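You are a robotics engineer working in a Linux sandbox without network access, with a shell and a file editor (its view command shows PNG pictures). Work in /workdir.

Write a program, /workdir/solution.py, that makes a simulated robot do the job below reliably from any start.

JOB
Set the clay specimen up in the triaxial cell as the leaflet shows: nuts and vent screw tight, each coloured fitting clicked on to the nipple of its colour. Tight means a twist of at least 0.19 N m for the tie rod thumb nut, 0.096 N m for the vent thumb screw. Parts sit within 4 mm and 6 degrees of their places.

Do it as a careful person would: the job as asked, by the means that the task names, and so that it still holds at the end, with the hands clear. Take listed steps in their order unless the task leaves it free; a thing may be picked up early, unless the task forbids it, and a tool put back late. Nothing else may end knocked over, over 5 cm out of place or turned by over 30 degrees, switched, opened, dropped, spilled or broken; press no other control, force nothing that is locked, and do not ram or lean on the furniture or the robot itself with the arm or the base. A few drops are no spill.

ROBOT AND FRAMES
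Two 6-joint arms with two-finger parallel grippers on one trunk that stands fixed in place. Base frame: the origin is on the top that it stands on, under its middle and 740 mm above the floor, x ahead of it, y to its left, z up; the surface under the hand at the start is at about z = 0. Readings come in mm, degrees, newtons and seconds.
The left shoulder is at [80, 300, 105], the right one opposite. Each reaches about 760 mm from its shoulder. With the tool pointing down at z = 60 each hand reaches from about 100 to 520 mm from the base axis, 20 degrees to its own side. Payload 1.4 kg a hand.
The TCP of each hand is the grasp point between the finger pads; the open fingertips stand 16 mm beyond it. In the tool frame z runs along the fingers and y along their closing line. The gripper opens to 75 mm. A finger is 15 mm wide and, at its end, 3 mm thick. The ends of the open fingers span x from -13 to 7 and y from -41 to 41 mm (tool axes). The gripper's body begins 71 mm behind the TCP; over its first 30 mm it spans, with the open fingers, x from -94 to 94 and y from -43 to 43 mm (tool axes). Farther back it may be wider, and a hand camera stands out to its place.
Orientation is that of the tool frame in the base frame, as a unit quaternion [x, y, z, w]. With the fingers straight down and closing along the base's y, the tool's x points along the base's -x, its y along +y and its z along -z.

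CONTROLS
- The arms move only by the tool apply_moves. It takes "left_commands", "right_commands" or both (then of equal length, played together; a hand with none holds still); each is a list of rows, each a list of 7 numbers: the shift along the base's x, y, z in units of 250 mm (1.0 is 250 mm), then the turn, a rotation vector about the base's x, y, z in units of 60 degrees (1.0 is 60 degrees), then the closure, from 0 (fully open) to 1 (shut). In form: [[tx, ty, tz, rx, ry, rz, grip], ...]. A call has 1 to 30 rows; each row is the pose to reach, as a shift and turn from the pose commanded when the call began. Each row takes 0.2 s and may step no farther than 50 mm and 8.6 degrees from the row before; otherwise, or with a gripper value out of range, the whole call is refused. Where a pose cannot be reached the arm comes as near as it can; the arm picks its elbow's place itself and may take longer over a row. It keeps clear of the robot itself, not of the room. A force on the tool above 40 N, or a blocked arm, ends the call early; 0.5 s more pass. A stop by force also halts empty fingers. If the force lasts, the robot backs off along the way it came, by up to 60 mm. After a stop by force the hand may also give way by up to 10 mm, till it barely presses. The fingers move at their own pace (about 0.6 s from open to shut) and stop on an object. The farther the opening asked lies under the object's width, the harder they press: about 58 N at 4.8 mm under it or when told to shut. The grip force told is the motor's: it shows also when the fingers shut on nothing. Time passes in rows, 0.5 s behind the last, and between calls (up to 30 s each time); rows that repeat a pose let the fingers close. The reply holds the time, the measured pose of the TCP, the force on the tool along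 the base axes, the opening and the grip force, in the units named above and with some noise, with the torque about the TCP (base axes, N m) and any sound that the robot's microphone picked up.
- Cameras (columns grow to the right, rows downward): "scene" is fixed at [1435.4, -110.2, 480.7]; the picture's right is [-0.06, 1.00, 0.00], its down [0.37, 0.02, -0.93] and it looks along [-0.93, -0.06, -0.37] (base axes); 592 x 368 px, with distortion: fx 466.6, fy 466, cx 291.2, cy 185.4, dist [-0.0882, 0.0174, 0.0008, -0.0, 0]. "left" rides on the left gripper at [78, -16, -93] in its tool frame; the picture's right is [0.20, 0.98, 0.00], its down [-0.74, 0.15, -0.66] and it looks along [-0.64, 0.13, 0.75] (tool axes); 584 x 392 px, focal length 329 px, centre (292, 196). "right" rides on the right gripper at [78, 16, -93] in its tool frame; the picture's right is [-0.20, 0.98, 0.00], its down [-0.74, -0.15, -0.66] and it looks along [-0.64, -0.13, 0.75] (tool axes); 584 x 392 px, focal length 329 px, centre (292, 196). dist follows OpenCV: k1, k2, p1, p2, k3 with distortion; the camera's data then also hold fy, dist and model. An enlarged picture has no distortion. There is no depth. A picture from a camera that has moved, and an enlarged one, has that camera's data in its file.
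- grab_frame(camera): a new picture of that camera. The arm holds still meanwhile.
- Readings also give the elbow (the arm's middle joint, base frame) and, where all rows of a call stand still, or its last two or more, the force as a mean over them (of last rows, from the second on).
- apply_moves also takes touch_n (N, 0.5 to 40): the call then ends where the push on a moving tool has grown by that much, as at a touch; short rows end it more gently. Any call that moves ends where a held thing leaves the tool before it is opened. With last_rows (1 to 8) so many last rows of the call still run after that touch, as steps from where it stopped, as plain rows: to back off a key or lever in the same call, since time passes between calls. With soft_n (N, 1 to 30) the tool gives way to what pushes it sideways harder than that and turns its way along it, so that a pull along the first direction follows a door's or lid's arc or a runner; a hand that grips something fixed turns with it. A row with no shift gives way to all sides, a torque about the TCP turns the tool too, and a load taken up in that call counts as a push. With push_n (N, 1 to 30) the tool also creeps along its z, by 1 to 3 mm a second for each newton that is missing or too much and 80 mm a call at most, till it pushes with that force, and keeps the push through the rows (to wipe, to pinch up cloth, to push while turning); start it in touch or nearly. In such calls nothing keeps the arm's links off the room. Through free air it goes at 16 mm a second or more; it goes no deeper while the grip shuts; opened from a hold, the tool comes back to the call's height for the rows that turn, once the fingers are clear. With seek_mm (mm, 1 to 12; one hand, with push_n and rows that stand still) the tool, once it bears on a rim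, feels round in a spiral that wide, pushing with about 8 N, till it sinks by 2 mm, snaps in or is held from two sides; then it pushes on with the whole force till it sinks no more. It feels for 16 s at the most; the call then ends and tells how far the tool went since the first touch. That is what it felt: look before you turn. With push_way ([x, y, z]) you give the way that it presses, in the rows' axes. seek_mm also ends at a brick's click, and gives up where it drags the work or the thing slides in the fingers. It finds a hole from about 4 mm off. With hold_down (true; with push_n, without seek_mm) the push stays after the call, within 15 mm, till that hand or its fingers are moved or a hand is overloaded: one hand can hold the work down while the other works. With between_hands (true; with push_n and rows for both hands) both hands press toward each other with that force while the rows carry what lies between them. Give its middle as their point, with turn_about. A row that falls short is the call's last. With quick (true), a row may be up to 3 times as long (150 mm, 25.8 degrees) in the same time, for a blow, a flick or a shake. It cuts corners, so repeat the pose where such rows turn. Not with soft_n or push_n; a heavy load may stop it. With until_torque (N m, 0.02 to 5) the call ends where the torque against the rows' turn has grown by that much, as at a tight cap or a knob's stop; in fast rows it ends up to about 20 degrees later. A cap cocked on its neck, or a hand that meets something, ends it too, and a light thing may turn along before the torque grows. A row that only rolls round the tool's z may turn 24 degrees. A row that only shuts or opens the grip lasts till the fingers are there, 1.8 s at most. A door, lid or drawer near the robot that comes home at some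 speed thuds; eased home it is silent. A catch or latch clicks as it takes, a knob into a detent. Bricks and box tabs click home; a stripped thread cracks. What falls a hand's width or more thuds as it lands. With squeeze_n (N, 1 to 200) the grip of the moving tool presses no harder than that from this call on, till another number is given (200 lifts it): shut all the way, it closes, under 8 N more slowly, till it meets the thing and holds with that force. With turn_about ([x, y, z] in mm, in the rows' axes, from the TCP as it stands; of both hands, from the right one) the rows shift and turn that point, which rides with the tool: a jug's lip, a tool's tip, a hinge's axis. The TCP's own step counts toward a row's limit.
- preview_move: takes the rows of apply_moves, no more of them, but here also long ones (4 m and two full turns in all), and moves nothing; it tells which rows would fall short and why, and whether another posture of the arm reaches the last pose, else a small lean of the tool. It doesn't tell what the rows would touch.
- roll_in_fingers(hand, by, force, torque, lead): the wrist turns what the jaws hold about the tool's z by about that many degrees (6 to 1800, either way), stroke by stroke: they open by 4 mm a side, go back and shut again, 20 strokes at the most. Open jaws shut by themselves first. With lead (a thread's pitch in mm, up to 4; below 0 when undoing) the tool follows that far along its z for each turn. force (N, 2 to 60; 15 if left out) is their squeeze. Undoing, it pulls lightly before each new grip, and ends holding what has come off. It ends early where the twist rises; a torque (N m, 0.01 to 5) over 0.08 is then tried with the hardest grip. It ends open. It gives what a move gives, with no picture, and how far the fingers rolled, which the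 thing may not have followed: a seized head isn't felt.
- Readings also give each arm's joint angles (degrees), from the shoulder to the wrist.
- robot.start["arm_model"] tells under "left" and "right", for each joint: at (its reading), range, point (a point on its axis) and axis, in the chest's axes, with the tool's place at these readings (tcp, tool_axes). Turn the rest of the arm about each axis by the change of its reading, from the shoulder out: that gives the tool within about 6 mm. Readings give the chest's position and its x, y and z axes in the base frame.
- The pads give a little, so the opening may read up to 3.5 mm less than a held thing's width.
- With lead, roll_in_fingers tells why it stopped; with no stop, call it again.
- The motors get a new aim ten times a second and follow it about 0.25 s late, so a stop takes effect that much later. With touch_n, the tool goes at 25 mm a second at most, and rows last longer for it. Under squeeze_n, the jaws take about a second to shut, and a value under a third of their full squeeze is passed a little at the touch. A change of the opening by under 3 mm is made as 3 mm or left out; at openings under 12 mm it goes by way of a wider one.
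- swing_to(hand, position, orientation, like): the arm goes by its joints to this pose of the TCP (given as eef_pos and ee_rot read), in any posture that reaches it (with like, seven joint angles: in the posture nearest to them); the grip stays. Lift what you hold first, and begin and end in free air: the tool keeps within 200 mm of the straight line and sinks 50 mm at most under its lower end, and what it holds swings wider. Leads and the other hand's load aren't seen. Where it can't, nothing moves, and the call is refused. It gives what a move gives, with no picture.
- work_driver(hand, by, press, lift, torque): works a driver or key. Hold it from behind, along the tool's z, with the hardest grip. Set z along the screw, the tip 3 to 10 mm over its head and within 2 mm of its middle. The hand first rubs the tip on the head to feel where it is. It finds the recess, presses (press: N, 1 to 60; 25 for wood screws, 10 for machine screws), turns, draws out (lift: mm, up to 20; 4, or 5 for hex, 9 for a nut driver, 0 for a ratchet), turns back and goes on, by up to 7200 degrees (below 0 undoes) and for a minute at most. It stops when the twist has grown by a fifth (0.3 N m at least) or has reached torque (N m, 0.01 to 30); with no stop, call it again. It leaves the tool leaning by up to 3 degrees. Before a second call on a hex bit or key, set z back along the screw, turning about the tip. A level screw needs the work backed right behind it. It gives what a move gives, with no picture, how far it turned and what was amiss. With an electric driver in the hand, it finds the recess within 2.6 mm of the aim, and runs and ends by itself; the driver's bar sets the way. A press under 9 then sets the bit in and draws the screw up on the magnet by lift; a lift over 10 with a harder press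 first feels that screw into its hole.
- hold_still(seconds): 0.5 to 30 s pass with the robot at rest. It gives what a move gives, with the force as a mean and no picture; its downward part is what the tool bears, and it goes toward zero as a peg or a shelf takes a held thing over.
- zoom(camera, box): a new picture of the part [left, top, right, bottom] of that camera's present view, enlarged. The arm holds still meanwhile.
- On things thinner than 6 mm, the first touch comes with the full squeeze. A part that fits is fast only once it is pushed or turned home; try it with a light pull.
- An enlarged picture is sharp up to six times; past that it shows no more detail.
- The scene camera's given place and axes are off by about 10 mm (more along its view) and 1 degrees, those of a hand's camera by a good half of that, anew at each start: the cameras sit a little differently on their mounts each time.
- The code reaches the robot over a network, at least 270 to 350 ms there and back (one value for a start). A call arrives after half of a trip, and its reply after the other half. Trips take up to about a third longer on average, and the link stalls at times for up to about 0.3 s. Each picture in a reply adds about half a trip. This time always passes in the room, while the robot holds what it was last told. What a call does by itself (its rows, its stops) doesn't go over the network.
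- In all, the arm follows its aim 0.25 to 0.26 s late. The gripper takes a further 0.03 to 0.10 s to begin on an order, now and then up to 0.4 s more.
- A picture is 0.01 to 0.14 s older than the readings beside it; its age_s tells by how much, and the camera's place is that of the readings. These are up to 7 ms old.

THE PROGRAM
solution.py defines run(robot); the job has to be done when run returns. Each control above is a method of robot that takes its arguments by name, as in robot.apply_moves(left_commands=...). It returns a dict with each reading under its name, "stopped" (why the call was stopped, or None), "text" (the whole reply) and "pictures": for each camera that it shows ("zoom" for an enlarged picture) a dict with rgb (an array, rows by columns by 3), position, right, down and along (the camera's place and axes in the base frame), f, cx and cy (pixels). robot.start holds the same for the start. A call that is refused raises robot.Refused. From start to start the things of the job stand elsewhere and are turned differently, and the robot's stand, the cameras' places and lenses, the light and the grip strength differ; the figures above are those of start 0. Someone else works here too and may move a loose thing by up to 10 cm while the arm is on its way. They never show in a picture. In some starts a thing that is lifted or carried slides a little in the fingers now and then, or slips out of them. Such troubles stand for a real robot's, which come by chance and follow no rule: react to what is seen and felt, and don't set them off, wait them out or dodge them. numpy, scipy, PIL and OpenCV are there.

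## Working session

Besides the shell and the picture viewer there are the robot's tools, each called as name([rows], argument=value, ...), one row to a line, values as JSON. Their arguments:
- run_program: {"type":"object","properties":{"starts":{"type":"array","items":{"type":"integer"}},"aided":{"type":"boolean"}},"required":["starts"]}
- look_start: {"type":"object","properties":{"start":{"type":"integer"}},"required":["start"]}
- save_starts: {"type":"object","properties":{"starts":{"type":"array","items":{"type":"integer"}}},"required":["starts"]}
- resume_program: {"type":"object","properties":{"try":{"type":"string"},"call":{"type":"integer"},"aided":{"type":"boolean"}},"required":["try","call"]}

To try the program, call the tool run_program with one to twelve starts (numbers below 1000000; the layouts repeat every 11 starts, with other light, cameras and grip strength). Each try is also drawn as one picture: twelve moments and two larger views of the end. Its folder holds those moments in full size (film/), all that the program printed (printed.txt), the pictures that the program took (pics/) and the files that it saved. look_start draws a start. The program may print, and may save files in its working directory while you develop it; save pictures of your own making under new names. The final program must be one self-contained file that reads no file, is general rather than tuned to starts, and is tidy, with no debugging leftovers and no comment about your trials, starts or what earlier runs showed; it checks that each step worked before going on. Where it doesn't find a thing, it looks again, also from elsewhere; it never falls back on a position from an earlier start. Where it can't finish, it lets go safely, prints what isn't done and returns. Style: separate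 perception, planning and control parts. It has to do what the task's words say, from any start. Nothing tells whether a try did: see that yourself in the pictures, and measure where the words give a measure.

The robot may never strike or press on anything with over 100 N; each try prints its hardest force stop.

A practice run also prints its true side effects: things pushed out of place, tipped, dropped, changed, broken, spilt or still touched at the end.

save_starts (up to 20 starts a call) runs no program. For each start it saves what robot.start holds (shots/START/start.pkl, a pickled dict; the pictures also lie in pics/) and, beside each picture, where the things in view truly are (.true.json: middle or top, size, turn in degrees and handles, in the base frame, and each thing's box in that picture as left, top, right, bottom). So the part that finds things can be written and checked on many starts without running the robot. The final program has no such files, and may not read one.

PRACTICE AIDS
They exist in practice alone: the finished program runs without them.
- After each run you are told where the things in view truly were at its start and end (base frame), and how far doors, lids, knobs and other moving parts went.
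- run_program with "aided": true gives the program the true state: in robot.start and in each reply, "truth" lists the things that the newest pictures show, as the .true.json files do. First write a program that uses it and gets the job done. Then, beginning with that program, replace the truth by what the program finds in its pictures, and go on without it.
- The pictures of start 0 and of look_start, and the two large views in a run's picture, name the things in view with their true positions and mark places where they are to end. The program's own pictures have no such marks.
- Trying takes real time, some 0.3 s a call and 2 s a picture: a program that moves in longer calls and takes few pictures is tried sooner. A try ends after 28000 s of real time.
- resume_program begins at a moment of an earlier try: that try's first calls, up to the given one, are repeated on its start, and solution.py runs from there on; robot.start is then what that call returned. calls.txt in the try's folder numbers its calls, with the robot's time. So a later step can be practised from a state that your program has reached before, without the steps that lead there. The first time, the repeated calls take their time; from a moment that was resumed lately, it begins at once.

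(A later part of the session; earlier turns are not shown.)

```bash
cd /workdir; cat src/a_geometry.py src/b_parts.py src/c_consts.py
```

```text
"""Sets a clay specimen up in a triaxial cell with a two-armed robot."""
from functools import cached_property

import cv2
import numpy as np
from scipy.spatial import ConvexHull
from scipy.spatial.transform import Rotation

# =====================================================================================
# Geometry (millimetres; angles in radians unless a name or comment says degrees)
# =====================================================================================
DEG = np.pi / 180
UP = np.array([0.0, 0.0, 1.0])


def rot_x(a):
    c, s = np.cos(a), np.sin(a)
    return np.array([[1, 0, 0], [0, c, -s], [0, s, c]])


def rot_y(a):
    c, s = np.cos(a), np.sin(a)
    return np.array([[c, 0, s], [0, 1, 0], [-s, 0, c]])


def rot_z(a):
    c, s = np.cos(a), np.sin(a)
    return np.array([[c, -s, 0], [s, c, 0], [0, 0, 1]])


def rot_of(vector):
    return cv2.Rodrigues(np.asarray(vector, float))[0]


def turn_of(rot):
    return Rotation.from_matrix(rot).as_rotvec()


def norm(v):
    return float(np.linalg.norm(v))


def unit(v):
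    return np.asarray(v, float) / max(norm(v), 1e-12)


def wrap(angle, period=2 * np.pi):
    return (angle + period / 2) % period - period / 2


def heading(angle):
    return np.array([np.cos(angle), np.sin(angle), 0.0])


def bearing(v):
    return float(np.arctan2(v[1], v[0]))


def turn_between(a, b):
    """The shortest turn that takes direction a to direction b."""
    axis = np.cross(a, b)
    return unit(axis) * np.arctan2(norm(axis), np.dot(a, b))


class Pose:
    """A rigid transform. a @ b chains two of them; a(points) maps points."""

    def __init__(self, rot=None, pos=(0, 0, 0)):
        self.rot = np.eye(3) if rot is None else np.array(rot, float)
        self.pos = np.array(pos, float)

    def __matmul__(self, other):
        return Pose(self.rot @ other.rot, self.rot @ other.pos + self.pos)

    def __call__(self, points):
        return np.asarray(points, float) @ self.rot.T + self.pos

    def inverse(self):
        return Pose(self.rot.T, -self.rot.T @ self.pos)

    def shifted(self, shift):
        return Pose(self.rot, self.pos + shift)

    def turned(self, turn, about):
        rot = rot_of(turn)
        return Pose(rot @ self.rot, rot @ (self.pos - about) + about)

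    def nudged(self, step):
        """This pose after a small shift and turn (six numbers) along its own axes."""
        return self @ Pose(rot_of(step[3:]), step[:3])

    def step_to(self, other):
        """The six numbers by which this pose has to be nudged to become the other."""
        between = self.inverse() @ other
        return np.r_[between.pos, turn_of(between.rot)]

    def towards(self, other, share):
        return self.nudged(share * self.step_to(other))

    @property
    def axis(self):
        return self.rot[:, 2]

    @property
    def yaw(self):
        return bearing(self.rot[:, 0])

    @property
    def lean(self):
        return float(np.arccos(np.clip(self.rot[2, 2], -1, 1)))


def upright(pos, yaw=0.0):
    return Pose(rot_z(yaw), pos)


class Frame:
    """A pose that may ride on another frame and that a fit may change."""

    def __init__(self, local, parent=None):
        self.local, self.parent = local, parent

    @property
    def pose(self):
        return self.local if self.parent is None else self.parent.pose @ self.local

    def chain(self):
        return [self] + (self.parent.chain() if self.parent else [])

    def attach(self, parent):
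        """Makes the frame ride on another one from where it is now."""
        self.local = self.pose if parent is None else parent.pose.inverse() @ self.pose
        self.parent = parent


class Shape:
    """Upright cylinders and convex blocks, with the edges that they show in a picture."""

    def __init__(self, opaque=True):
        self.opaque = opaque
        self.drums = []   # cylinders: x, y, radius, foot, top, bore
        self.blocks = []  # convex solids: rows of plane equations
        self.rims = []    # level circles: x, y, radius, height
        self.walls = []   # outlines of cylinders: x, y, radius, foot, top
        self.lines = []   # straight edges: both ends
        self.corners = []  # the blocks' corner points

    def drum(self, radius, foot, top, at=(0, 0), rims=(True, True), bore=0.0, outline=True):
        self.drums.append((*at, radius, foot, top, bore))
        if outline:
            self.walls.append((*at, radius, foot, top))
        for height, shown in zip((foot, top), rims):
            if shown:
                self.rim(radius, height, at)
        return self

    def rim(self, radius, height, at=(0, 0)):
        self.rims.append((*at, radius, height))
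        return self

    def block(self, corners):
        planes = ConvexHull(corners).equations
        self.blocks.append(np.unique(planes.round(5), axis=0))
        self.corners.append(np.array(corners, float))
        return self

    def box(self, low, high, edges=True):
        corners = np.array([[x, y, z] for z in (low[2], high[2]) for x, y in (
            (low[0], low[1]), (high[0], low[1]), (high[0], high[1]), (low[0], high[1]))], float)
        if edges:
            self.lines += [(corners[4 + i], corners[4 + (i + 1) % 4]) for i in range(4)]
        return self.block(corners)

    def edge_points(self, eye, focal, spacing):
        """Points about `spacing` pixels apart on the edges, with tangents and edge numbers."""
        points, tangents = [], []

        def count(length, middle, least, most):
            return int(np.clip(length * focal / max(norm(middle - eye), 20) / spacing, least, most))

        for x, y, radius, z in self.rims:
            n = count(2 * np.pi * radius, np.array([x, y, z]), 8, 120)
            angle = np.arange(n) * 2 * np.pi / n
            cos, sin = np.cos(angle), np.sin(angle)
            points.append(np.c_[x + radius * cos, y + radius * sin, np.full(n, z)])
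            tangents.append(np.c_[-sin, cos, np.zeros(n)])
        lines = list(self.lines)
        for x, y, radius, foot, top in self.walls:
            way = eye - (x, y, eye[2])
            half = np.arccos(min(1.0, radius / max(norm(way), 1e-6)))
            for side in (-1, 1):
                at = radius * heading(bearing(way) + side * half) + (x, y, 0)
                lines.append((at + foot * UP, at + top * UP))
        for a, b in lines:
            n = count(norm(b - a), (a + b) / 2, 1, 80)
            points.append(a + np.outer((np.arange(n) + 0.5) / n, b - a))
            tangents.append(np.tile(unit(b - a), (n, 1)))
        numbers = np.concatenate([np.full(len(p), i) for i, p in enumerate(points)])
        return np.vstack(points), np.vstack(tangents), numbers

    def hides(self, eye, points, grow):
        """Which points the solids, grown by `grow`, hide from the eye."""
        ray = points - eye
        ray[np.abs(ray) < 1e-9] = 1e-9
        hidden = np.zeros(len(points), bool)
        if not self.opaque:
            return hidden
        square = ray[:, 0] ** 2 + ray[:, 1] ** 2
        for x, y, radius, foot, top, _ in self.drums:
            off = eye[:2] - (x, y)
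            middle = -(ray[:, :2] @ off) / square
            room = middle ** 2 - (off @ off - (radius + grow) ** 2) / square
            half = np.sqrt(np.maximum(room, 0))
            a, b = (foot - grow - eye[2]) / ray[:, 2], (top + grow - eye[2]) / ray[:, 2]
            enter = np.maximum(np.maximum(middle - half, np.minimum(a, b)), 0)
            hidden |= enter < np.minimum(np.minimum(middle + half, np.maximum(a, b)), 1)
        for planes in self.blocks:
            slope = ray @ planes[:, :3].T
            slope[np.abs(slope) < 1e-9] = 1e-9
            cross = (grow - planes[:, :3] @ eye - planes[:, 3]) / slope
            enter = np.maximum(np.where(slope < 0, cross, 0).max(axis=1), 0)
            hidden |= enter < np.minimum(np.where(slope > 0, cross, 1).min(axis=1), 1)
        return hidden

    def distance(self, points):
        """How far the points lie outside the solids (negative inside)."""
        nearest = np.full(len(points), 1e4)
        for x, y, radius, foot, top, bore in self.drums:
            out = np.hypot(points[:, 0] - x, points[:, 1] - y)
            out = np.maximum(out - radius, bore - out) if bore else out - radius
            off = np.maximum(foot - points[:, 2], points[:, 2] - top)
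            gap = np.where((out > 0) & (off > 0), np.hypot(out, off), np.maximum(out, off))
            nearest = np.minimum(nearest, gap)
        for planes in self.blocks:
            nearest = np.minimum(nearest, (points @ planes[:, :3].T + planes[:, 3]).max(axis=1))
        return nearest

    @cached_property
    def skin(self):
        """Points a few millimetres apart along the blocks' ridges and round the cylinders."""
        points = []
        for corners in self.corners:
            faces = ConvexHull(corners).simplices
            for a, b in {tuple(sorted(face[[i, i - 1]])) for face in faces for i in range(3)}:
                points.append(np.linspace(corners[a], corners[b], 2 + int(norm(corners[a] - corners[b]) / 9)))
        for x, y, radius, foot, top, _ in self.drums:
            ring = [radius * heading(a) for a in np.linspace(0, 2 * np.pi, 7 + int(radius / 2))[1:]]
            rows = 2 + int((top - foot) / max(5, radius / 2))
            points += [np.add(ring, (x, y, z)) for z in np.linspace(foot, top, rows)]
        points = np.vstack(points)
        return points[np.unique((points / 2).round(), axis=0, return_index=True)[1]]

    @cached_property
    def bounds(self):
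        return self.skin.min(axis=0) - 1, self.skin.max(axis=0) + 1

    @cached_property
    def middle(self):
        return (self.bounds[0] + self.bounds[1]) / 2

    @cached_property
    def extent(self):
        return float(np.linalg.norm(self.skin - self.middle, axis=1).max())

    def gap(self, points, limit):
        """The least distance of the points from the solids, if it is under the limit."""
        low, high = self.bounds
        near = points[((points > low - limit) & (points < high + limit)).all(axis=1)]
        return min(limit, self.distance(near).min()) if len(near) else limit


class Body(Frame):
    """A shape in a place."""

    def __init__(self, name, shape, local, parent=None):
        super().__init__(local, parent)
        self.name, self.shape = name, shape


# =====================================================================================
# The parts. Each has its origin at the middle of its foot and z along its axis.
# =====================================================================================
PLATE_TOP, SPIGOT_TOP, PEDESTAL_TOP, ROD_TOP = 22.0, 29.0, 38.0, 198.0
RODS = [58.0 * heading(a * DEG)[:2] for a in (90, 210, 330)]
NIPPLES = {'yellow': (52.0, -102.0), 'blue': (0.0, -102.0), 'red': (-52.0, -102.0)}
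NIPPLE_FOOT, NIPPLE_TOP = 26.5, 39.5
VENT_HOLE = (0.0, -33.0)
HEAD_THICK, BOSS_TOP = 13.0, 35.0
CHAMBER_HEIGHT, CHAMBER_WALL = 142.0, 42.0
FITTING_HEIGHT = {'yellow': 50.0, 'blue': 34.0, 'red': 34.0}


def base_shape():
    """The cell's base, with its origin under the pedestal and the nipples towards -y."""
    shape = Shape().box((-79.7, -135.0, 0), (79.7, 79.7, PLATE_TOP))
    for at in RODS:
        shape.drum(3.85, PLATE_TOP, ROD_TOP - 0.3, at, rims=(True, False))
    shape.drum(38.2, PLATE_TOP, SPIGOT_TOP - 2, rims=(True, False))
    shape.drum(18.8, SPIGOT_TOP, PEDESTAL_TOP - 0.3)
    for at in NIPPLES.values():
        shape.rim(15.1, PLATE_TOP, at).drum(8.9, PLATE_TOP, NIPPLE_FOOT - 0.2, at)
        shape.drum(3.8, NIPPLE_FOOT, NIPPLE_TOP - 1.2, at, rims=(False, True))
    return shape


def head_shape():
    shape = Shape().drum(69.8, 0.2, HEAD_THICK - 0.2).drum(14.9, HEAD_THICK, BOSS_TOP - 0.3)
    shape.rim(6.1, BOSS_TOP).rim(3.1, HEAD_THICK, VENT_HOLE)
    for at in RODS:
        shape.rim(4.45, HEAD_THICK, at)
    return shape


def fitting_shape(colour):
    return Shape().drum(10.4, 0.2, 14.5).drum(10.3, 14.5, FITTING_HEIGHT[colour] - 1.2, rims=(False, True))


def chamber_shape():
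    shape = Shape(opaque=False).drum(45.0, 0, CHAMBER_HEIGHT, bore=39.0)
    return shape.rim(39.0, 0).rim(39.0, CHAMBER_HEIGHT)


def tray_shape():
    """The board that carries the washers, nuts, ram and vent screw, with its origin amid the nuts."""
    shape = Shape().box((-88.0, -100.0, 0), (150.0, 30.0, 8.0))
    return shape.drum(16.0, 8, 38, (120, 0)).drum(14.0, 8, 19.7, (120, -70))


def leaflet_shape():
    """The leaning board and the room over its foot, with its face towards -y."""
    corners = [(x, y, z) for x in (-210, 210) for y, z in ((-92, 0), (55, 265), (68, 265), (96, 0))]
    shape = Shape().block(corners)
    shape.lines = [(np.array(corners[a], float), np.array(corners[b], float))
                   for a, b in ((0, 1), (4, 5), (0, 4), (1, 5))]
    return shape


def rest_shape():
    shape = Shape().box((-100, -30, 0), (100, 30, 8))
    for x in (-70, 0, 70):
        shape.drum(13.0, 8, 16, (x, 0), rims=(True, False))
    return shape


SHAPES = {
    'base': base_shape(),
    'head': head_shape(),
    'chamber': chamber_shape(),
    'disc': Shape().drum(18.9, 0.1, 7.9),
    'specimen': Shape().drum(18.9, 0.2, 75.8),
    'pad': Shape().drum(18.9, 0.2, 13.5).drum(10.7, 13.5, 15.8, rims=(False, True)),
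    'washer': Shape().drum(10.8, 0.1, 2.9).rim(4.7, 3.0),
    'nut': Shape().drum(13.15, 6.1, 15.5).rim(4.4, 16.0),
    'ram': Shape().drum(6.0, 0, 76.0, rims=(False, False)).drum(11.0, 76.0, 89.8),
    'vent screw': Shape().drum(6.0, 8.0, 34.0, rims=(False, False)).drum(10.85, 34.0, 44.8),
    'rest': rest_shape(),
    'leaflet': leaflet_shape(),
    'trunk': Shape().drum(50, 0, 70).drum(24, 70, 900),
    'tray': tray_shape(),
    **{colour: fitting_shape(colour) for colour in NIPPLES},
}

PIXEL_OFFSET = 0.5
EDGE_ERROR = 0.12
PIXEL_NOISE = 0.4
PIXEL_BIAS = 0.2
```

```bash
cd /workdir; cat src/d_fit.py src/e_kin.py
```

```text
# =====================================================================================
# Perception: fitting the models' edges to pictures
# =====================================================================================
class View:
    """A picture without distortion and the frame (right, down, along) of its camera."""

    def __init__(self, picture, frame):
        self.rgb = np.asarray(picture['rgb'])
        self.focal = float(picture['f'])
        self.centre = np.array([picture['cx'], picture['cy']], float) - PIXEL_OFFSET
        self.size = np.array(self.rgb.shape[1::-1])
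        self.frame = frame
        self.smooth = cv2.GaussianBlur(self.rgb.astype(np.float32), (0, 0), 0.7)
        self.screens = []
        self.maps = {}

    def project(self, points):
        seen = self.frame.pose.inverse()(points)
        return seen[..., :2] / np.maximum(seen[..., 2:], 1e-3) * self.focal + self.centre

    def scale(self, point):
        """Pixels to the millimetre at a point."""
        return self.focal / max(self.frame.pose.inverse()(point)[2], 20)

    def on_level(self, pixel, height):
        """The point at a given height that a pixel shows."""
        pose = self.frame.pose
        ray = pose.rot @ np.r_[(np.asarray(pixel) - self.centre) / self.focal, 1]
        return pose.pos + ray * (height - pose.pos[2]) / ray[2]

    def sample(self, pixels):
        pixels = pixels.astype(np.float32)
        return cv2.remap(self.smooth, pixels[..., 0], pixels[..., 1], cv2.INTER_LINEAR,
                         borderMode=cv2.BORDER_REPLICATE)

    @cached_property
    def slants(self):
        """For eight directions, how clearly an edge runs that way at each pixel."""
        image = cv2.GaussianBlur(self.smooth, (0, 0), 0.7)
        across, down = (cv2.Sobel(image, cv2.CV_32F, *order) / 8 for order in ((1, 0), (0, 1)))
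        xx, yy, xy = (across ** 2).sum(axis=2), (down ** 2).sum(axis=2), (across * down).sum(axis=2)
        steep = np.sqrt(xx + yy) + 1e-3
        clear = np.clip((steep - 1) / (steep + 4), 0, 1)
        return [clear * ((xx * np.sin(a) ** 2 + yy * np.cos(a) ** 2 - xy * np.sin(2 * a)) / steep ** 2) ** 4
                for a in np.arange(8, dtype=np.float32) * np.pi / 8]

    def edge_map(self, blur):
        """The slants, blurred, as far as they stand out from their surroundings."""
        blur = 1.5 ** max(0, round(np.log(max(blur, 1e-3)) / np.log(1.5)))
        if blur not in self.maps:
            near = [cv2.GaussianBlur(layer, (0, 0), blur) for layer in self.slants]
            width = 2 * int(4 * blur + 3) + 1
            self.maps[blur] = np.stack([layer - cv2.blur(layer, (width, width)) for layer in near]) * max(1, blur / 2)
        return self.maps[blur]

    def lookup(self, layers, which, pixels):
        column, row = np.moveaxis(np.rint(np.clip(pixels, -9, 9999)).astype(int), -1, 0)
        inside = (column >= 0) & (row >= 0) & (column < self.size[0]) & (row < self.size[1])
        return layers[which, row * inside, column * inside] * inside


def camera_pose(picture):
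    axes = np.array([picture['right'], picture['down'], picture['along']], float).T
    return Pose(Rotation.from_matrix(axes).as_matrix(), picture['position'])


class Edges:
    """The points on a body's edges that a view should show, and the edges found near them."""

    def __init__(self, view, body, screens, spacing=4.0):
        self.view, self.body = view, body
        eye, pose = view.frame.pose.pos, body.pose
        local, tangents, numbers = body.shape.edge_points(pose.inverse()(eye), view.focal, spacing)
        points = pose(local)
        pixels = view.project(points)
        along = (view.project(pose(local + 0.1 * tangents)) - pixels)
        length = np.linalg.norm(along, axis=1)
        keep = ((pixels > 3) & (pixels < view.size - 4)).all(axis=1)
        keep &= ((points - eye) @ view.frame.pose.axis > 20) & (length > 1e-6)
        for screen in {body, *screens, *view.screens}:
            if keep.any():
                back = screen.pose.inverse()
                grow = 2.0 if screen in view.screens and screen is not body else -0.25
                keep[keep] = ~screen.shape.hides(back(eye), back(points[keep]), grow)
        self.local, self.tangents = local[keep], tangents[keep]
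        self.pixels, self.numbers = pixels[keep], numbers[keep]
        self.scale = view.scale(points[keep].mean(axis=0)) if keep.any() else 1.0
        self.along = along[keep] / length[keep, None]
        self.normals = self.along[:, ::-1] * (1, -1)
        self.reach = self.offsets = self.strength = None

    def __len__(self):
        return len(self.local)

    def search(self, reach):
        """Finds the three best steps in colour across each edge point."""
        self.reach = reach
        steps = np.arange(-reach - 1.5, reach + 1.6, 0.5)
        across = self.pixels[:, None] + steps[None, :, None] * self.normals[:, None]
        profile = sum(self.view.sample(across + k * self.along[:, None]) for k in (-1.3, 0, 1.3)) / 3
        slope = np.linalg.norm(profile[:, 2:] - profile[:, :-2], axis=2)
        left, middle, right = slope[:, :-2], slope[:, 1:-1], slope[:, 2:]
        peaks = np.where((middle >= left) & (middle > right), middle, 0)
        place = steps[2:-2] + 0.25 * (left - right) / np.minimum(left - 2 * middle + right, -1e-6)
        best = np.argsort(-peaks, axis=1)[:, :3]
        self.strength = np.take_along_axis(peaks, best, 1)
        self.offsets = np.where(self.strength > 0, np.take_along_axis(place, best, 1), 99)

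    def misfit(self, width):
        """Each point's distance from its likeliest edge, and the trust in that edge."""
        moved = ((self.view.project(self.body.pose(self.local)) - self.pixels) * self.normals).sum(axis=1)
        gaps = self.offsets - moved[:, None]
        clear = np.clip((self.strength - 2.0) / 6.0, 0, 1)
        rank = np.sqrt(self.strength / np.maximum(self.strength.max(axis=1, keepdims=True), 1e-6))
        trust = clear * rank / (1 + (gaps / width) ** 2) ** 2
        pick = trust.argmax(axis=1)[:, None]
        return np.take_along_axis(gaps, pick, 1)[:, 0], np.take_along_axis(trust, pick, 1)[:, 0]

    def sense(self, frame):
        """1 if the body rides on the frame, -1 if the camera does, 0 if both or neither do."""
        return (frame in self.body.chain()) - (frame in self.view.frame.chain())

    def slopes(self, frame):
        """How the points move across their edges, in pixels, as a frame is nudged."""
        if not self.sense(frame):
            return 0.0
        return self.sense(frame) * pixel_slopes(self.view, self.body.pose(self.local), self.normals, frame.pose)

    def moved(self, frame, steps, local):
        """The pixels at which points of the body show after each of the frame's nudges."""
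        points = (frame.pose.inverse() @ self.body.pose)(local)
        turns = Rotation.from_rotvec(steps[:, 3:]).as_matrix()
        if self.sense(frame) > 0:
            points = points @ turns.transpose(0, 2, 1) + steps[:, None, :3]
        else:
            points = (points - steps[:, None, :3]) @ turns
        return self.view.project(frame.pose(points))

    def rate(self, frame, steps, blur):
        """For each nudge of the frame, how well the points then lie on edges, summed."""
        pixels = self.moved(frame, steps, self.local)
        along = self.moved(frame, steps, self.local + 0.1 * self.tangents) - pixels
        slant = np.rint(np.arctan2(along[..., 1], along[..., 0]) * 8 / np.pi).astype(int) % 8
        return self.view.lookup(self.view.edge_map(blur), slant, pixels).sum(axis=1)


def pixel_slopes(view, points, normals, pose):
    camera = view.frame.pose
    seen = camera.inverse()(points)
    inward = -(normals * seen[:, :2]).sum(axis=1) / seen[:, 2]
    pull = (np.c_[normals, inward] * (view.focal / seen[:, 2:])) @ camera.rot.T
    return np.c_[pull @ pose.rot, np.cross(points - pose.pos, pull) @ pose.rot]


def spread(shift, turn):
    """A covariance from standard deviations in millimetres and degrees (0 holds an axis)."""
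    sigma = np.r_[np.broadcast_to(shift, 3), np.broadcast_to(turn, 3) * DEG]
    return np.diag(np.maximum(sigma, 1e-6) ** 2)


class Fit:
    """Moves the free frames until the bodies' edges lie on the edges in the views.

    `sights` pairs each view with the bodies to look for in it. `free` gives for each frame
    that may move the covariance of its present pose. `screens` are things that may hide edges.
    """

    def __init__(self, sights, free, screens=()):
        self.sights, self.frames, self.screens = sights, list(free), list(screens)
        self.priors = [frame.local for frame in self.frames]
        self.stiffness = np.zeros((6 * len(free),) * 2)
        for i, covariance in enumerate(free.values()):
            self.stiffness[6 * i:6 * i + 6, 6 * i:6 * i + 6] = np.linalg.inv(covariance)
        self.information = self.stiffness
        self.edges = []

    def gather(self, spacing=4.0):
        found = [Edges(view, body, [*bodies, *self.screens], spacing)
                 for view, bodies in self.sights for body in bodies]
        self.edges = [edges for edges in found if len(edges)]

    def slopes(self, edges):
        rows = np.zeros((len(edges), 6 * len(self.frames)))
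        for i, frame in enumerate(self.frames):
            rows[:, 6 * i:6 * i + 6] = edges.slopes(frame)
        return rows

    def drift(self):
        return np.concatenate([prior.step_to(frame.local) for prior, frame in zip(self.priors, self.frames)])

    def apply(self, step):
        for i, frame in enumerate(self.frames):
            frame.local = frame.local.nudged(step[6 * i:6 * i + 6])

    def improve(self, share):
        information, pull = self.stiffness.copy(), -self.stiffness @ self.drift()
        for edges in self.edges:
            gaps, trust = edges.misfit(share * edges.reach)
            rows = self.slopes(edges)
            # Points on one edge share the model's error, so a long edge counts for less per point.
            crowd = np.bincount(edges.numbers, trust)[edges.numbers]
            shared = EDGE_ERROR * edges.scale
            weight = trust / (PIXEL_NOISE ** 2 + (shared ** 2 + PIXEL_BIAS ** 2) * crowd / 4)
            information += rows.T @ (rows * weight[:, None])
            pull += rows.T @ (weight * gaps)
        self.information = information
        self.apply(np.linalg.solve(information, pull))

    def refine(self, reaches=(6, 4, 2.5, 2)):
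        """Draws the edges in from the given distances in pixels, or more in a much enlarged view."""
        for reach in reaches:
            self.gather()
            for edges in self.edges:
                edges.search(reach * max(1, edges.scale / 4))
            for share in (0.9, 0.65, 0.5):
                self.improve(share)
        return self

    def scan(self, frame, covariance, tries=500):
        """Moves a frame to the best of many poses drawn about its present one."""
        chance, root = np.random.default_rng(0), np.linalg.cholesky(covariance)
        self.gather(spacing=9)
        movers = [edges for edges in self.edges if edges.sense(frame)]
        wander = [np.sqrt(((edges.slopes(frame) @ root) ** 2).sum(axis=1).mean()) for edges in movers]
        best, size = np.zeros((1, 6)), 1.0
        while movers and size * max(wander) > 1.0:
            draws = np.vstack([best, np.resize(best, (tries, 6)) + size * chance.normal(size=(tries, 6))])
            rates = sum(edges.rate(frame, draws @ root.T, size * far / 5) for edges, far in zip(movers, wander))
            best, size = draws[np.argsort(-rates)[:int(4 + 16 * size)]], size / 2
        frame.local = frame.local.nudged(root @ best[0])
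        return self

    def covariance(self, frame):
        i = 6 * self.frames.index(frame)
        return np.linalg.inv(self.information)[i:i + 6, i:i + 6]

    def support(self, body=None, view=None):
        """The share of the expected edge points that were found, and their number."""
        hits = [edges.misfit(0.75 * edges.reach)[1] > 0.25 for edges in self.edges
                if body in (None, edges.body) and view in (None, edges.view)]
        hits = np.concatenate(hits) if hits else np.zeros(0)
        return float(hits.sum() / max(len(hits), 1)), int(hits.sum())


# =====================================================================================
# The arms' kinematics (joint angles in degrees, without the unused third reading)
# =====================================================================================
SIDE_SIGN = {'left': -1, 'right': 1}
JOINT_LOW = np.array([-148.0, -88, 2, -88, 2, -118])
JOINT_HIGH = np.array([173.0, 118, 175, 88, 178, 118])
POINTING_DOWN = np.diag([-1.0, 1, -1])
UPPER_ARM, FOREARM, WRIST_DROP = 264.0, np.array([245.0, 0, 60]), 74.0
WRIST_TO_TCP = np.array([-44.0, 0, -166.25])


def arm_root(side):
    return np.array([60.0, -300.0 * SIDE_SIGN[side], 105.0])


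def arm_chain(side, joints):
    """The tool's pose, and a point on and the direction of each joint's axis."""
    sign, q = SIDE_SIGN[side], np.asarray(joints) * DEG
    r1 = rot_z(sign * q[0])
    r2 = r1 @ rot_y(q[1])
    r3 = r2 @ rot_y(q[2] - np.pi / 2)
    r4 = r3 @ rot_y(q[3] - np.pi / 2)
    r5 = r4 @ rot_x(-sign * (q[4] - np.pi / 2))
    r6 = r5 @ rot_z(-sign * q[5])
    shoulder = arm_root(side) + 20 * r1[:, 0]
    elbow = shoulder + UPPER_ARM * r2[:, 2]
    bend = elbow + r3 @ FOREARM
    wrist = bend - WRIST_DROP * r4[:, 2]
    points = np.array([arm_root(side), shoulder, elbow, bend, wrist, wrist])
    axes = np.array([sign * UP, r1[:, 1], r1[:, 1], r1[:, 1], -sign * r4[:, 0], -sign * r5[:, 2]])
    return Pose(r6 @ POINTING_DOWN, wrist + r6 @ WRIST_TO_TCP), points, axes


def tool_pose(side, joints):
    return arm_chain(side, joints)[0]


def solve_joints(side, pose):
    """The joint angles, elbow up, for a pose of the tool; None where it is too far."""
    sign, r6 = SIDE_SIGN[side], pose.rot @ POINTING_DOWN
    wrist = pose.pos - r6 @ WRIST_TO_TCP - arm_root(side)
    swing = bearing(wrist)
    rest = rot_z(-swing) @ r6
    pitch = np.arctan2(rest[0, 2], rest[2, 2])
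    out = np.hypot(wrist[0], wrist[1]) - 20 + WRIST_DROP * np.sin(pitch)
    up = wrist[2] + WRIST_DROP * np.cos(pitch)
    fore = norm(FOREARM)
    cosine = (out ** 2 + up ** 2 - UPPER_ARM ** 2 - fore ** 2) / (2 * UPPER_ARM * fore)
    if abs(cosine) > 1:
        return None
    fold = np.arccos(cosine)
    q2 = np.arctan2(out, up) - np.arctan2(fore * np.sin(fold), UPPER_ARM + fore * cosine)
    q3 = fold + np.arctan2(FOREARM[2], FOREARM[0])
    return np.array([sign * swing, q2, q3, wrap(pitch + np.pi - q2 - q3),
                     np.pi / 2 + sign * np.arcsin(np.clip(rest[1, 2], -1, 1)),
                     -sign * np.arctan2(rest[1, 0], rest[1, 1])]) / DEG


def joint_room(joints):
    """How many degrees the joints are from their nearest stop or from a straight elbow."""
    if joints is None:
        return -90.0
    return float(min((joints - JOINT_LOW).min(), (JOINT_HIGH - joints).min(), joints[2] - 14))


def aim(azimuth, tilt):
    """The tool turned `tilt` degrees from straight down towards `azimuth`, closing line level.

    The camera is on the side away from the azimuth; a negative tilt brings it on top.
    """
    return rot_z(azimuth * DEG) @ rot_y(-tilt * DEG) @ POINTING_DOWN


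def camera_mount(side):
    """The hand camera's nominal pose in the tool's frame."""
    s = SIDE_SIGN[side]
    along = unit([-0.6428, -0.1315 * s, 0.7547])
    right = unit([-0.2004 * s, 0.9797, 0])
    return Pose(np.c_[right, np.cross(along, right), along], (78.0, 16.0 * s, -93.0))
```

```bash
cd /workdir; cat src/f_hand.py src/g_plan.py src/h_arm.py
```

```text
def finger_shape(sign):
    """One finger in the tool's axes, with its pad at y = 0."""
    named = dict(tip=(6.2, -0.36, 15.4), heel=(-6.1, -0.24, 14.7), tip_back=(6.2, 2.82, 15.4),
                 heel_back=(-6.1, 2.82, 14.7), front=(6.7, 2.73, -46.8), rear=(-47.2, 1.6, -31.8),
                 rear_back=(-47.7, 12.8, -31.8), bend=(6.1, 7.7, -11.6), rib=(6.1, 20.4, -41.8))
    at = {name: np.multiply(point, (1, sign, 1)) for name, point in named.items()}
    root = np.multiply([(7, 3, -62), (7, 26, -62), (7, 26, -50), (-60, 26, -50), (-60, 3, -62), (-60, 26, -62)],
                       (1, sign, 1))
    shape = Shape().block([point for name, point in at.items() if name != 'rib'])
    shape.block([at['bend'], at['front'], at['rear'], at['rear_back'], *root])
    for a, b in (('tip', 'front'), ('heel', 'rear'), ('tip', 'heel'), ('tip_back', 'bend'),
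                 ('bend', 'rib'), ('tip', 'tip_back')):
        trim = unit(at[b] - at[a]) * (1.5 if norm(at[b] - at[a]) > 8 else 0.7)
        shape.lines.append((at[a] + trim, at[b] - trim))
    tail = [(x, y * sign, z) for x, z in ((-48, -32), (-60, -62), (-93, -53), (-93, -62)) for y in (8, 25)]
    return shape.block(tail)


def palm_shape(side):
    """The gripper's rails and motor and the camera on its stalk, in the tool's axes."""
    shape = Shape().box((-88, -44, -86), (0, 44, -58), edges=False)
    shape.box((-98, -17, -114), (-70, 17, -86), edges=False).drum(30, -195, -86, (-44, 0))
    cube = camera_mount(side)([(x, y, z) for x in (-13, 13) for y in (-11, 11) for z in (-26, -2)])
    stalk = [np.add(end, (0, y, z)) for end in (cube.mean(axis=0), (-44, 0, -120)) for y in (-4, 4) for z in (-4, 4)]
    return shape.block(cube).block(stalk)


class ArmModel:
    """Where the tool truly is for given joint readings, learnt from the hand camera's pictures.

    The unknowns come in sixes: the tool's seat on the wrist, the arm's seat on the table,
    the joints' zeros, their give under the arm's weight and their play.
    """
    MEAN = np.r_[np.zeros(18), 0, 0.05, 0.13, 0.27, 0.8, 0.3, 0.13, 0.01, 0.01, 0.02, 0.03, 0.02]
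    SIGMA = np.r_[0.8, 0.8, 0.8, 0.5, 0.5, 0.5, 14, 14, 5, 0.8, 0.8, 0.5, 1.5, 1.0, 1.5, 4.0, 2.5, 3.0,
                  1e-3, 0.03, 0.08, 0.12, 0.6, 0.3, 0.05, 0.02, 0.02, 0.03, 0.03, 0.03]
    UNITS = np.array([1, 1, 1, DEG, DEG, DEG])
    SCATTER = spread(0.35, 0.08)

    def __init__(self, side):
        self.side = side
        self.adopt(self.MEAN)
        self.covariance = np.diag(self.SIGMA ** 2)
        self.samples = []

    def torques(self, joints, load=0.0):
        tool, points, axes = arm_chain(self.side, joints)
        masses = np.array([0, 1.2, 0.9, 0.45, 0.4, 0.6, load])
        middles = np.vstack([points[0], (points[1:4] + points[2:5]) / 2,
                             tool([(-44, 0, -160), (-44, 0, -85), (0, 0, 0)])])
        return np.array([-9.81e-3 * np.cross(masses[j:] @ (middles[j:] - points[j]), UP) @ axes[j]
                         for j in range(6)])

    def adopt(self, values):
        foot = Pose(None, arm_root(self.side) * (1, 1, 0))
        self.values = values
        self.tool_seat = Pose().nudged(values[:6] * self.UNITS)
        self.trim = Pose()
        self.arm_seat = foot.nudged(values[6:12] * self.UNITS) @ foot.inverse()

    def factors(self, joints, slack, load):
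        return np.array([np.ones(6), self.torques(joints, load), -np.asarray(slack, float)])

    def true_joints(self, joints, factors):
        return joints + (factors * self.values[12:].reshape(3, 6)).sum(axis=0)

    def predict(self, joints, factors):
        """The tool's true pose and how it changes, along its own axes, with the unknowns."""
        tool, points, axes = arm_chain(self.side, self.true_joints(joints, factors))
        tool = tool @ self.tool_seat

        def turning(about, directions):
            return DEG * np.c_[np.cross(directions, tool.pos - about) @ tool.rot, directions @ tool.rot].T

        by_joint = turning(points, axes)
        slopes = np.hstack([np.diag(self.UNITS), np.r_[tool.rot.T, np.zeros((3, 3))],
                            turning(arm_root(self.side) * (1, 1, 0), np.eye(3)),
                            *(by_joint * factor for factor in factors)])
        return self.arm_seat @ tool, slopes

    def doubt(self, joints, factors):
        slopes = self.predict(joints, factors)[1]
        return slopes @ self.covariance @ slopes.T + self.SCATTER

    def learn(self, joints, factors, seen, information):
        """Adds a pose of the tool that a picture gave and estimates the unknowns again."""
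        weight = np.linalg.solve(np.eye(6) + information @ self.SCATTER, information)
        self.samples.append((joints, factors, seen, weight))
        for _ in range(3):
            total, pull = np.diag(self.SIGMA ** -2.0), (self.MEAN - self.values) / self.SIGMA ** 2
            for i, (joints, factors, seen, weight) in enumerate(self.samples):
                pose, slopes = self.predict(joints, factors)
                miss = pose.step_to(seen)
                if len(self.samples) > 4:
                    weight = weight / (1 + miss @ weight @ miss / 25)
                total += slopes.T @ weight @ slopes
                pull += slopes.T @ weight @ miss
            self.covariance = np.linalg.inv(total)
            self.adopt(self.values + self.covariance @ pull)

    def chain(self, true):
        """The tool's pose and the joints' places for true joint angles."""
        tool, points, _ = arm_chain(self.side, true)
        return self.arm_seat @ tool @ self.tool_seat @ self.trim, self.arm_seat(points)

    def solve(self, pose):
        """The true joint angles that give the tool this pose, or None."""
        return solve_joints(self.side, self.arm_seat.inverse() @ pose @ (self.tool_seat @ self.trim).inverse())

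    def reading(self, true, load=0.0):
        """What the joints read, play aside, at these true angles."""
        return true - self.values[12:18] - self.values[18:24] * self.torques(true, load)

    def room(self, true):
        return joint_room(None) if true is None else min(joint_room(true), joint_room(true - self.values[12:18]))


# =====================================================================================
# Planning: clearances and paths
# =====================================================================================
FINGERS = {sign: finger_shape(sign) for sign in (1, -1)}
PALMS = {side: palm_shape(side) for side in SIDE_SIGN}
FULL_OPENING = 75.0
LINK_RADIUS = 42.0


class Space:
    """The room that one arm has among the bodies, with a given opening and load.

    `load` is a shape and its pose in the tool's frame. The hand may touch the bodies in
    `by_hand` and the load those in `by_load` (None there stands for the table).
    """

    def __init__(self, model, bodies, opening, load=None, by_hand=(), by_load=()):
        self.model = model
        self.movers = [(FINGERS[sign], Pose(None, (0, sign * opening / 2, 0)), by_hand) for sign in FINGERS]
        self.movers.append((PALMS[model.side], Pose(), ()))
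        if load:
            self.movers.append((*load, by_load))
        self.bodies = [(body, body.pose.inverse(), body.pose(body.shape.skin)) for body in bodies]
        self.middles = np.array([body.pose(body.shape.middle) for body in bodies])
        self.extents = np.array([body.shape.extent for body in bodies])

    def hand_gap(self, tool, limit):
        """How near the hand and its load come to anything, if it is nearer than the limit."""
        for shape, local, allowed in self.movers:
            pose = tool @ local
            points, back = pose(shape.skin), pose.inverse()
            if None not in allowed:
                limit = min(limit, points[:, 2].min())
            apart = np.linalg.norm(self.middles - pose(shape.middle), axis=1) - self.extents - shape.extent
            for i in np.flatnonzero(apart < limit):
                body, inverse, skin = self.bodies[i]
                if body not in allowed:
                    limit = min(body.shape.gap(inverse(points), limit), shape.gap(back(skin), limit))
        return limit

    def gap(self, joints, limit):
        tool, points = self.model.chain(joints)
        links = np.vstack([np.linspace(points[i], points[i + 1], n) for i, n in ((1, 6), (2, 8), (3, 3))])
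        near = min(limit + LINK_RADIUS, links[:, 2].min())
        for body, inverse, _ in self.bodies:
            if body.shape.bounds[1][2] + body.pose.pos[2] > links[:, 2].min() - near:
                near = body.shape.gap(inverse(links), near)
        return self.hand_gap(tool, near - LINK_RADIUS)

    def sweep(self, a, b):
        """About how far any part of the hand moves between two postures."""
        return float(np.abs(b - a) @ (600, 600, 520, 330, 260, 150)) * DEG

    def passable(self, a, b, margin):
        """Whether the straight way between two postures keeps the margin."""
        length, done = max(self.sweep(a, b), 1e-6), 0.0
        while done < length:
            gap = self.gap(a + (b - a) * done / length, 90)
            if gap < margin:
                return False
            done += max(gap - margin / 2, 5)
        return True

    def route(self, start, goal, margin):
        """Postures that lead from start to goal in straight steps, or None."""
        margin = min(margin, self.gap(start, 50) - 1, self.gap(goal, 50) - 1)
        if self.passable(start, goal, margin):
            return [start, goal]
        chance = np.random.default_rng(0)
        trees = [[[start]], [[goal]]]
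        for turn in range(600):
            own, other = trees[turn % 2], trees[1 - turn % 2]
            wish = start + (goal - start) * chance.uniform(-0.2, 1.2)
            wish = wish + chance.normal((0, -14, -5, 0, 0, 0), (15, 15, 15, 20, 15, 25)) * (1 + turn / 200)
            wish = np.clip(wish, JOINT_LOW + (8, 8, 20, 8, 8, 8), JOINT_HIGH - 8)
            branch = min(own, key=lambda path: self.sweep(path[-1], wish))
            step = branch[-1] + (wish - branch[-1]) * min(1, chance.uniform(60, 400) / self.sweep(branch[-1], wish))
            if self.gap(step, 50) < margin or not self.passable(branch[-1], step, margin):
                continue
            own.append(branch + [step])
            facing = min(other, key=lambda path: self.sweep(path[-1], step))
            if self.passable(step, facing[-1], margin):
                path = own[-1] + facing[::-1]
                return self.straighten(path[::-1] if turn % 2 else path, margin)
        return None

    def straighten(self, path, margin):
        if len(path) <= 2:
            return path
        last = next((i for i in range(len(path) - 1, 1, -1) if self.passable(path[0], path[i], margin)), 1)
        return [path[0]] + self.straighten(path[last:], margin)


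# =====================================================================================
# Control
# =====================================================================================
class Trouble(Exception):
    """A step did not work out."""


def between(a, b, share):
    """A pose on the straight way from a to b."""
    return Pose(rot_of(share * turn_of(b.rot @ a.rot.T)) @ a.rot, a.pos + share * (b.pos - a.pos))


def apart(a, b):
    """The distance and the angle in degrees between two poses."""
    return norm(a.pos - b.pos), norm(turn_of(a.rot @ b.rot.T)) / DEG


class Arm:
    """Moves one arm to true poses and keeps the frames of its hand up to date."""
    PLAY = np.array([0.13, 0.05, 0.05, 0.05, 0.05, 0.05])

    def __init__(self, robot, side):
        self.robot, self.side = robot, side
        self.model = ArmModel(side)
        self.hand = Frame(Pose())
        self.camera = Frame(camera_mount(side), self.hand)
        self.fingers = [Body('finger', FINGERS[sign], Pose(), self.hand) for sign in FINGERS]
        self.palm = Body('palm', PALMS[side], Pose(), self.hand)
        self.load, self.weight = None, 0.0
        self.closure, self.slack, self.joints = 0.0, np.zeros(6), None
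        self.note(robot.start)
        self.command = self.read

    def note(self, reply):
        def value(name):
            return np.array(reply[f'{self.side}_{name}'], float)

        self.read = Pose(Rotation.from_quat(value('ee_rot')).as_matrix(), value('eef_pos'))
        joints = solve_joints(self.side, self.read)
        if joints is None or joints[2] < 25:
            joints = np.delete(value('joint angles'), 2)
        if self.joints is not None:
            self.slack = np.clip(self.slack + (joints - self.joints) / self.PLAY, -1, 1)
        self.joints = joints
        self.force = value('mean force' if f'{self.side}_mean force' in reply else 'ft_force')
        self.torque, self.opening, self.squeeze = value('ft_torque'), value('gripper_width'), value('gripper_force')
        self.stopped, self.text = reply.get('stopped'), reply.get('text', '')
        for finger, sign in zip(self.fingers, FINGERS):
            finger.local = Pose(None, (0, sign * self.opening / 2, 0))
        self.locate()

    def locate(self):
        self.factors = self.model.factors(self.joints, self.slack, self.weight)
        self.posture = self.model.true_joints(self.joints, self.factors)
        self.hand.local = self.model.chain(self.posture)[0]

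    @property
    def pose(self):
        return self.hand.local

    def send(self, poses, **options):
        """Plays commanded poses as rows; False if the arm was stopped on the way."""
        for first in range(0, len(poses), 30):
            rows = [[*((pose.pos - self.command.pos) / 250), *(turn_of(pose.rot @ self.command.rot.T) / (60 * DEG)),
                     self.closure] for pose in poses[first:first + 30]]
            self.note(self.robot.apply_moves(**{self.side + '_commands': rows}, **options))
            self.command = self.read if self.stopped else poses[first:first + 30][-1]
            if self.stopped:
                return False
        return True

    def commanded(self, posture):
        return tool_pose(self.side, self.model.reading(posture, self.weight))

    def follow(self, postures, pace, hold=0, **options):
        """Goes through true postures with steps of about `pace` millimetres a row."""
        poses = [self.command]
        for a, b in zip(postures, postures[1:]):
            for share in np.linspace(0, 1, 2 + int(np.abs(b - a).max() / 0.5))[1:]:
                poses.append(self.commanded(a + share * (b - a)))
        steps = [max(distance, 5.5 * angle) for distance, angle in map(apart, poses, poses[1:])]
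        marks = np.r_[0, np.cumsum(steps)] + 1e-9 * np.arange(len(poses))
        places = np.interp(np.linspace(0, marks[-1], 2 + int(marks[-1] / pace))[1:], marks, range(len(poses)))
        rows = [between(poses[min(int(place), len(poses) - 2)], poses[min(int(place) + 1, len(poses) - 1)],
                        place - min(int(place), len(poses) - 2)) for place in places]
        return self.send(rows + rows[-1:] * hold, **options)

    def postures(self, poses):
        found = [self.model.solve(pose) for pose in poses]
        if min(map(self.model.room, found)) < -1:
            raise Trouble(f'the {self.side} arm does not reach that far')
        return found

    def line(self, pose, pace=15.0, hold=0, **options):
        """Moves the tool in a straight line."""
        distance, angle = apart(self.pose, pose)
        shares = np.linspace(0, 1, 2 + int(max(distance, 5 * angle) / 8))[1:]
        return self.follow([self.posture] + self.postures([between(self.pose, pose, s) for s in shares]),
                           pace, hold, **options)

    def settle(self, pose, within=0.4, tries=6):
        """Draws the tool to a pose from a few millimetres off, against the joints' friction."""
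        wish = self.commanded(self.postures([pose])[0])
        for _ in range(tries):
            distance, angle = apart(self.pose, pose)
            if distance < within and angle < 1.2 * within or distance > 15 or angle > 6:
                break
            now = self.commanded(self.posture)
            command = Pose(wish.rot @ now.rot.T @ self.command.rot, self.command.pos + wish.pos - now.pos)
            if not self.send([command]):
                break
        return apart(self.pose, pose)[0]

    def believe(self):
        """Keeps the correction that a fit made to the hand's frame, for the moves nearby."""
        self.model.trim = Pose()
        self.model.trim = self.model.chain(self.posture)[0].inverse() @ self.pose

    def grip(self, opening, squeeze=200, hold=3):
        self.closure = float(np.clip(1 - opening / FULL_OPENING, 0, 1))
        self.send([self.command] * hold, squeeze_n=squeeze)
```

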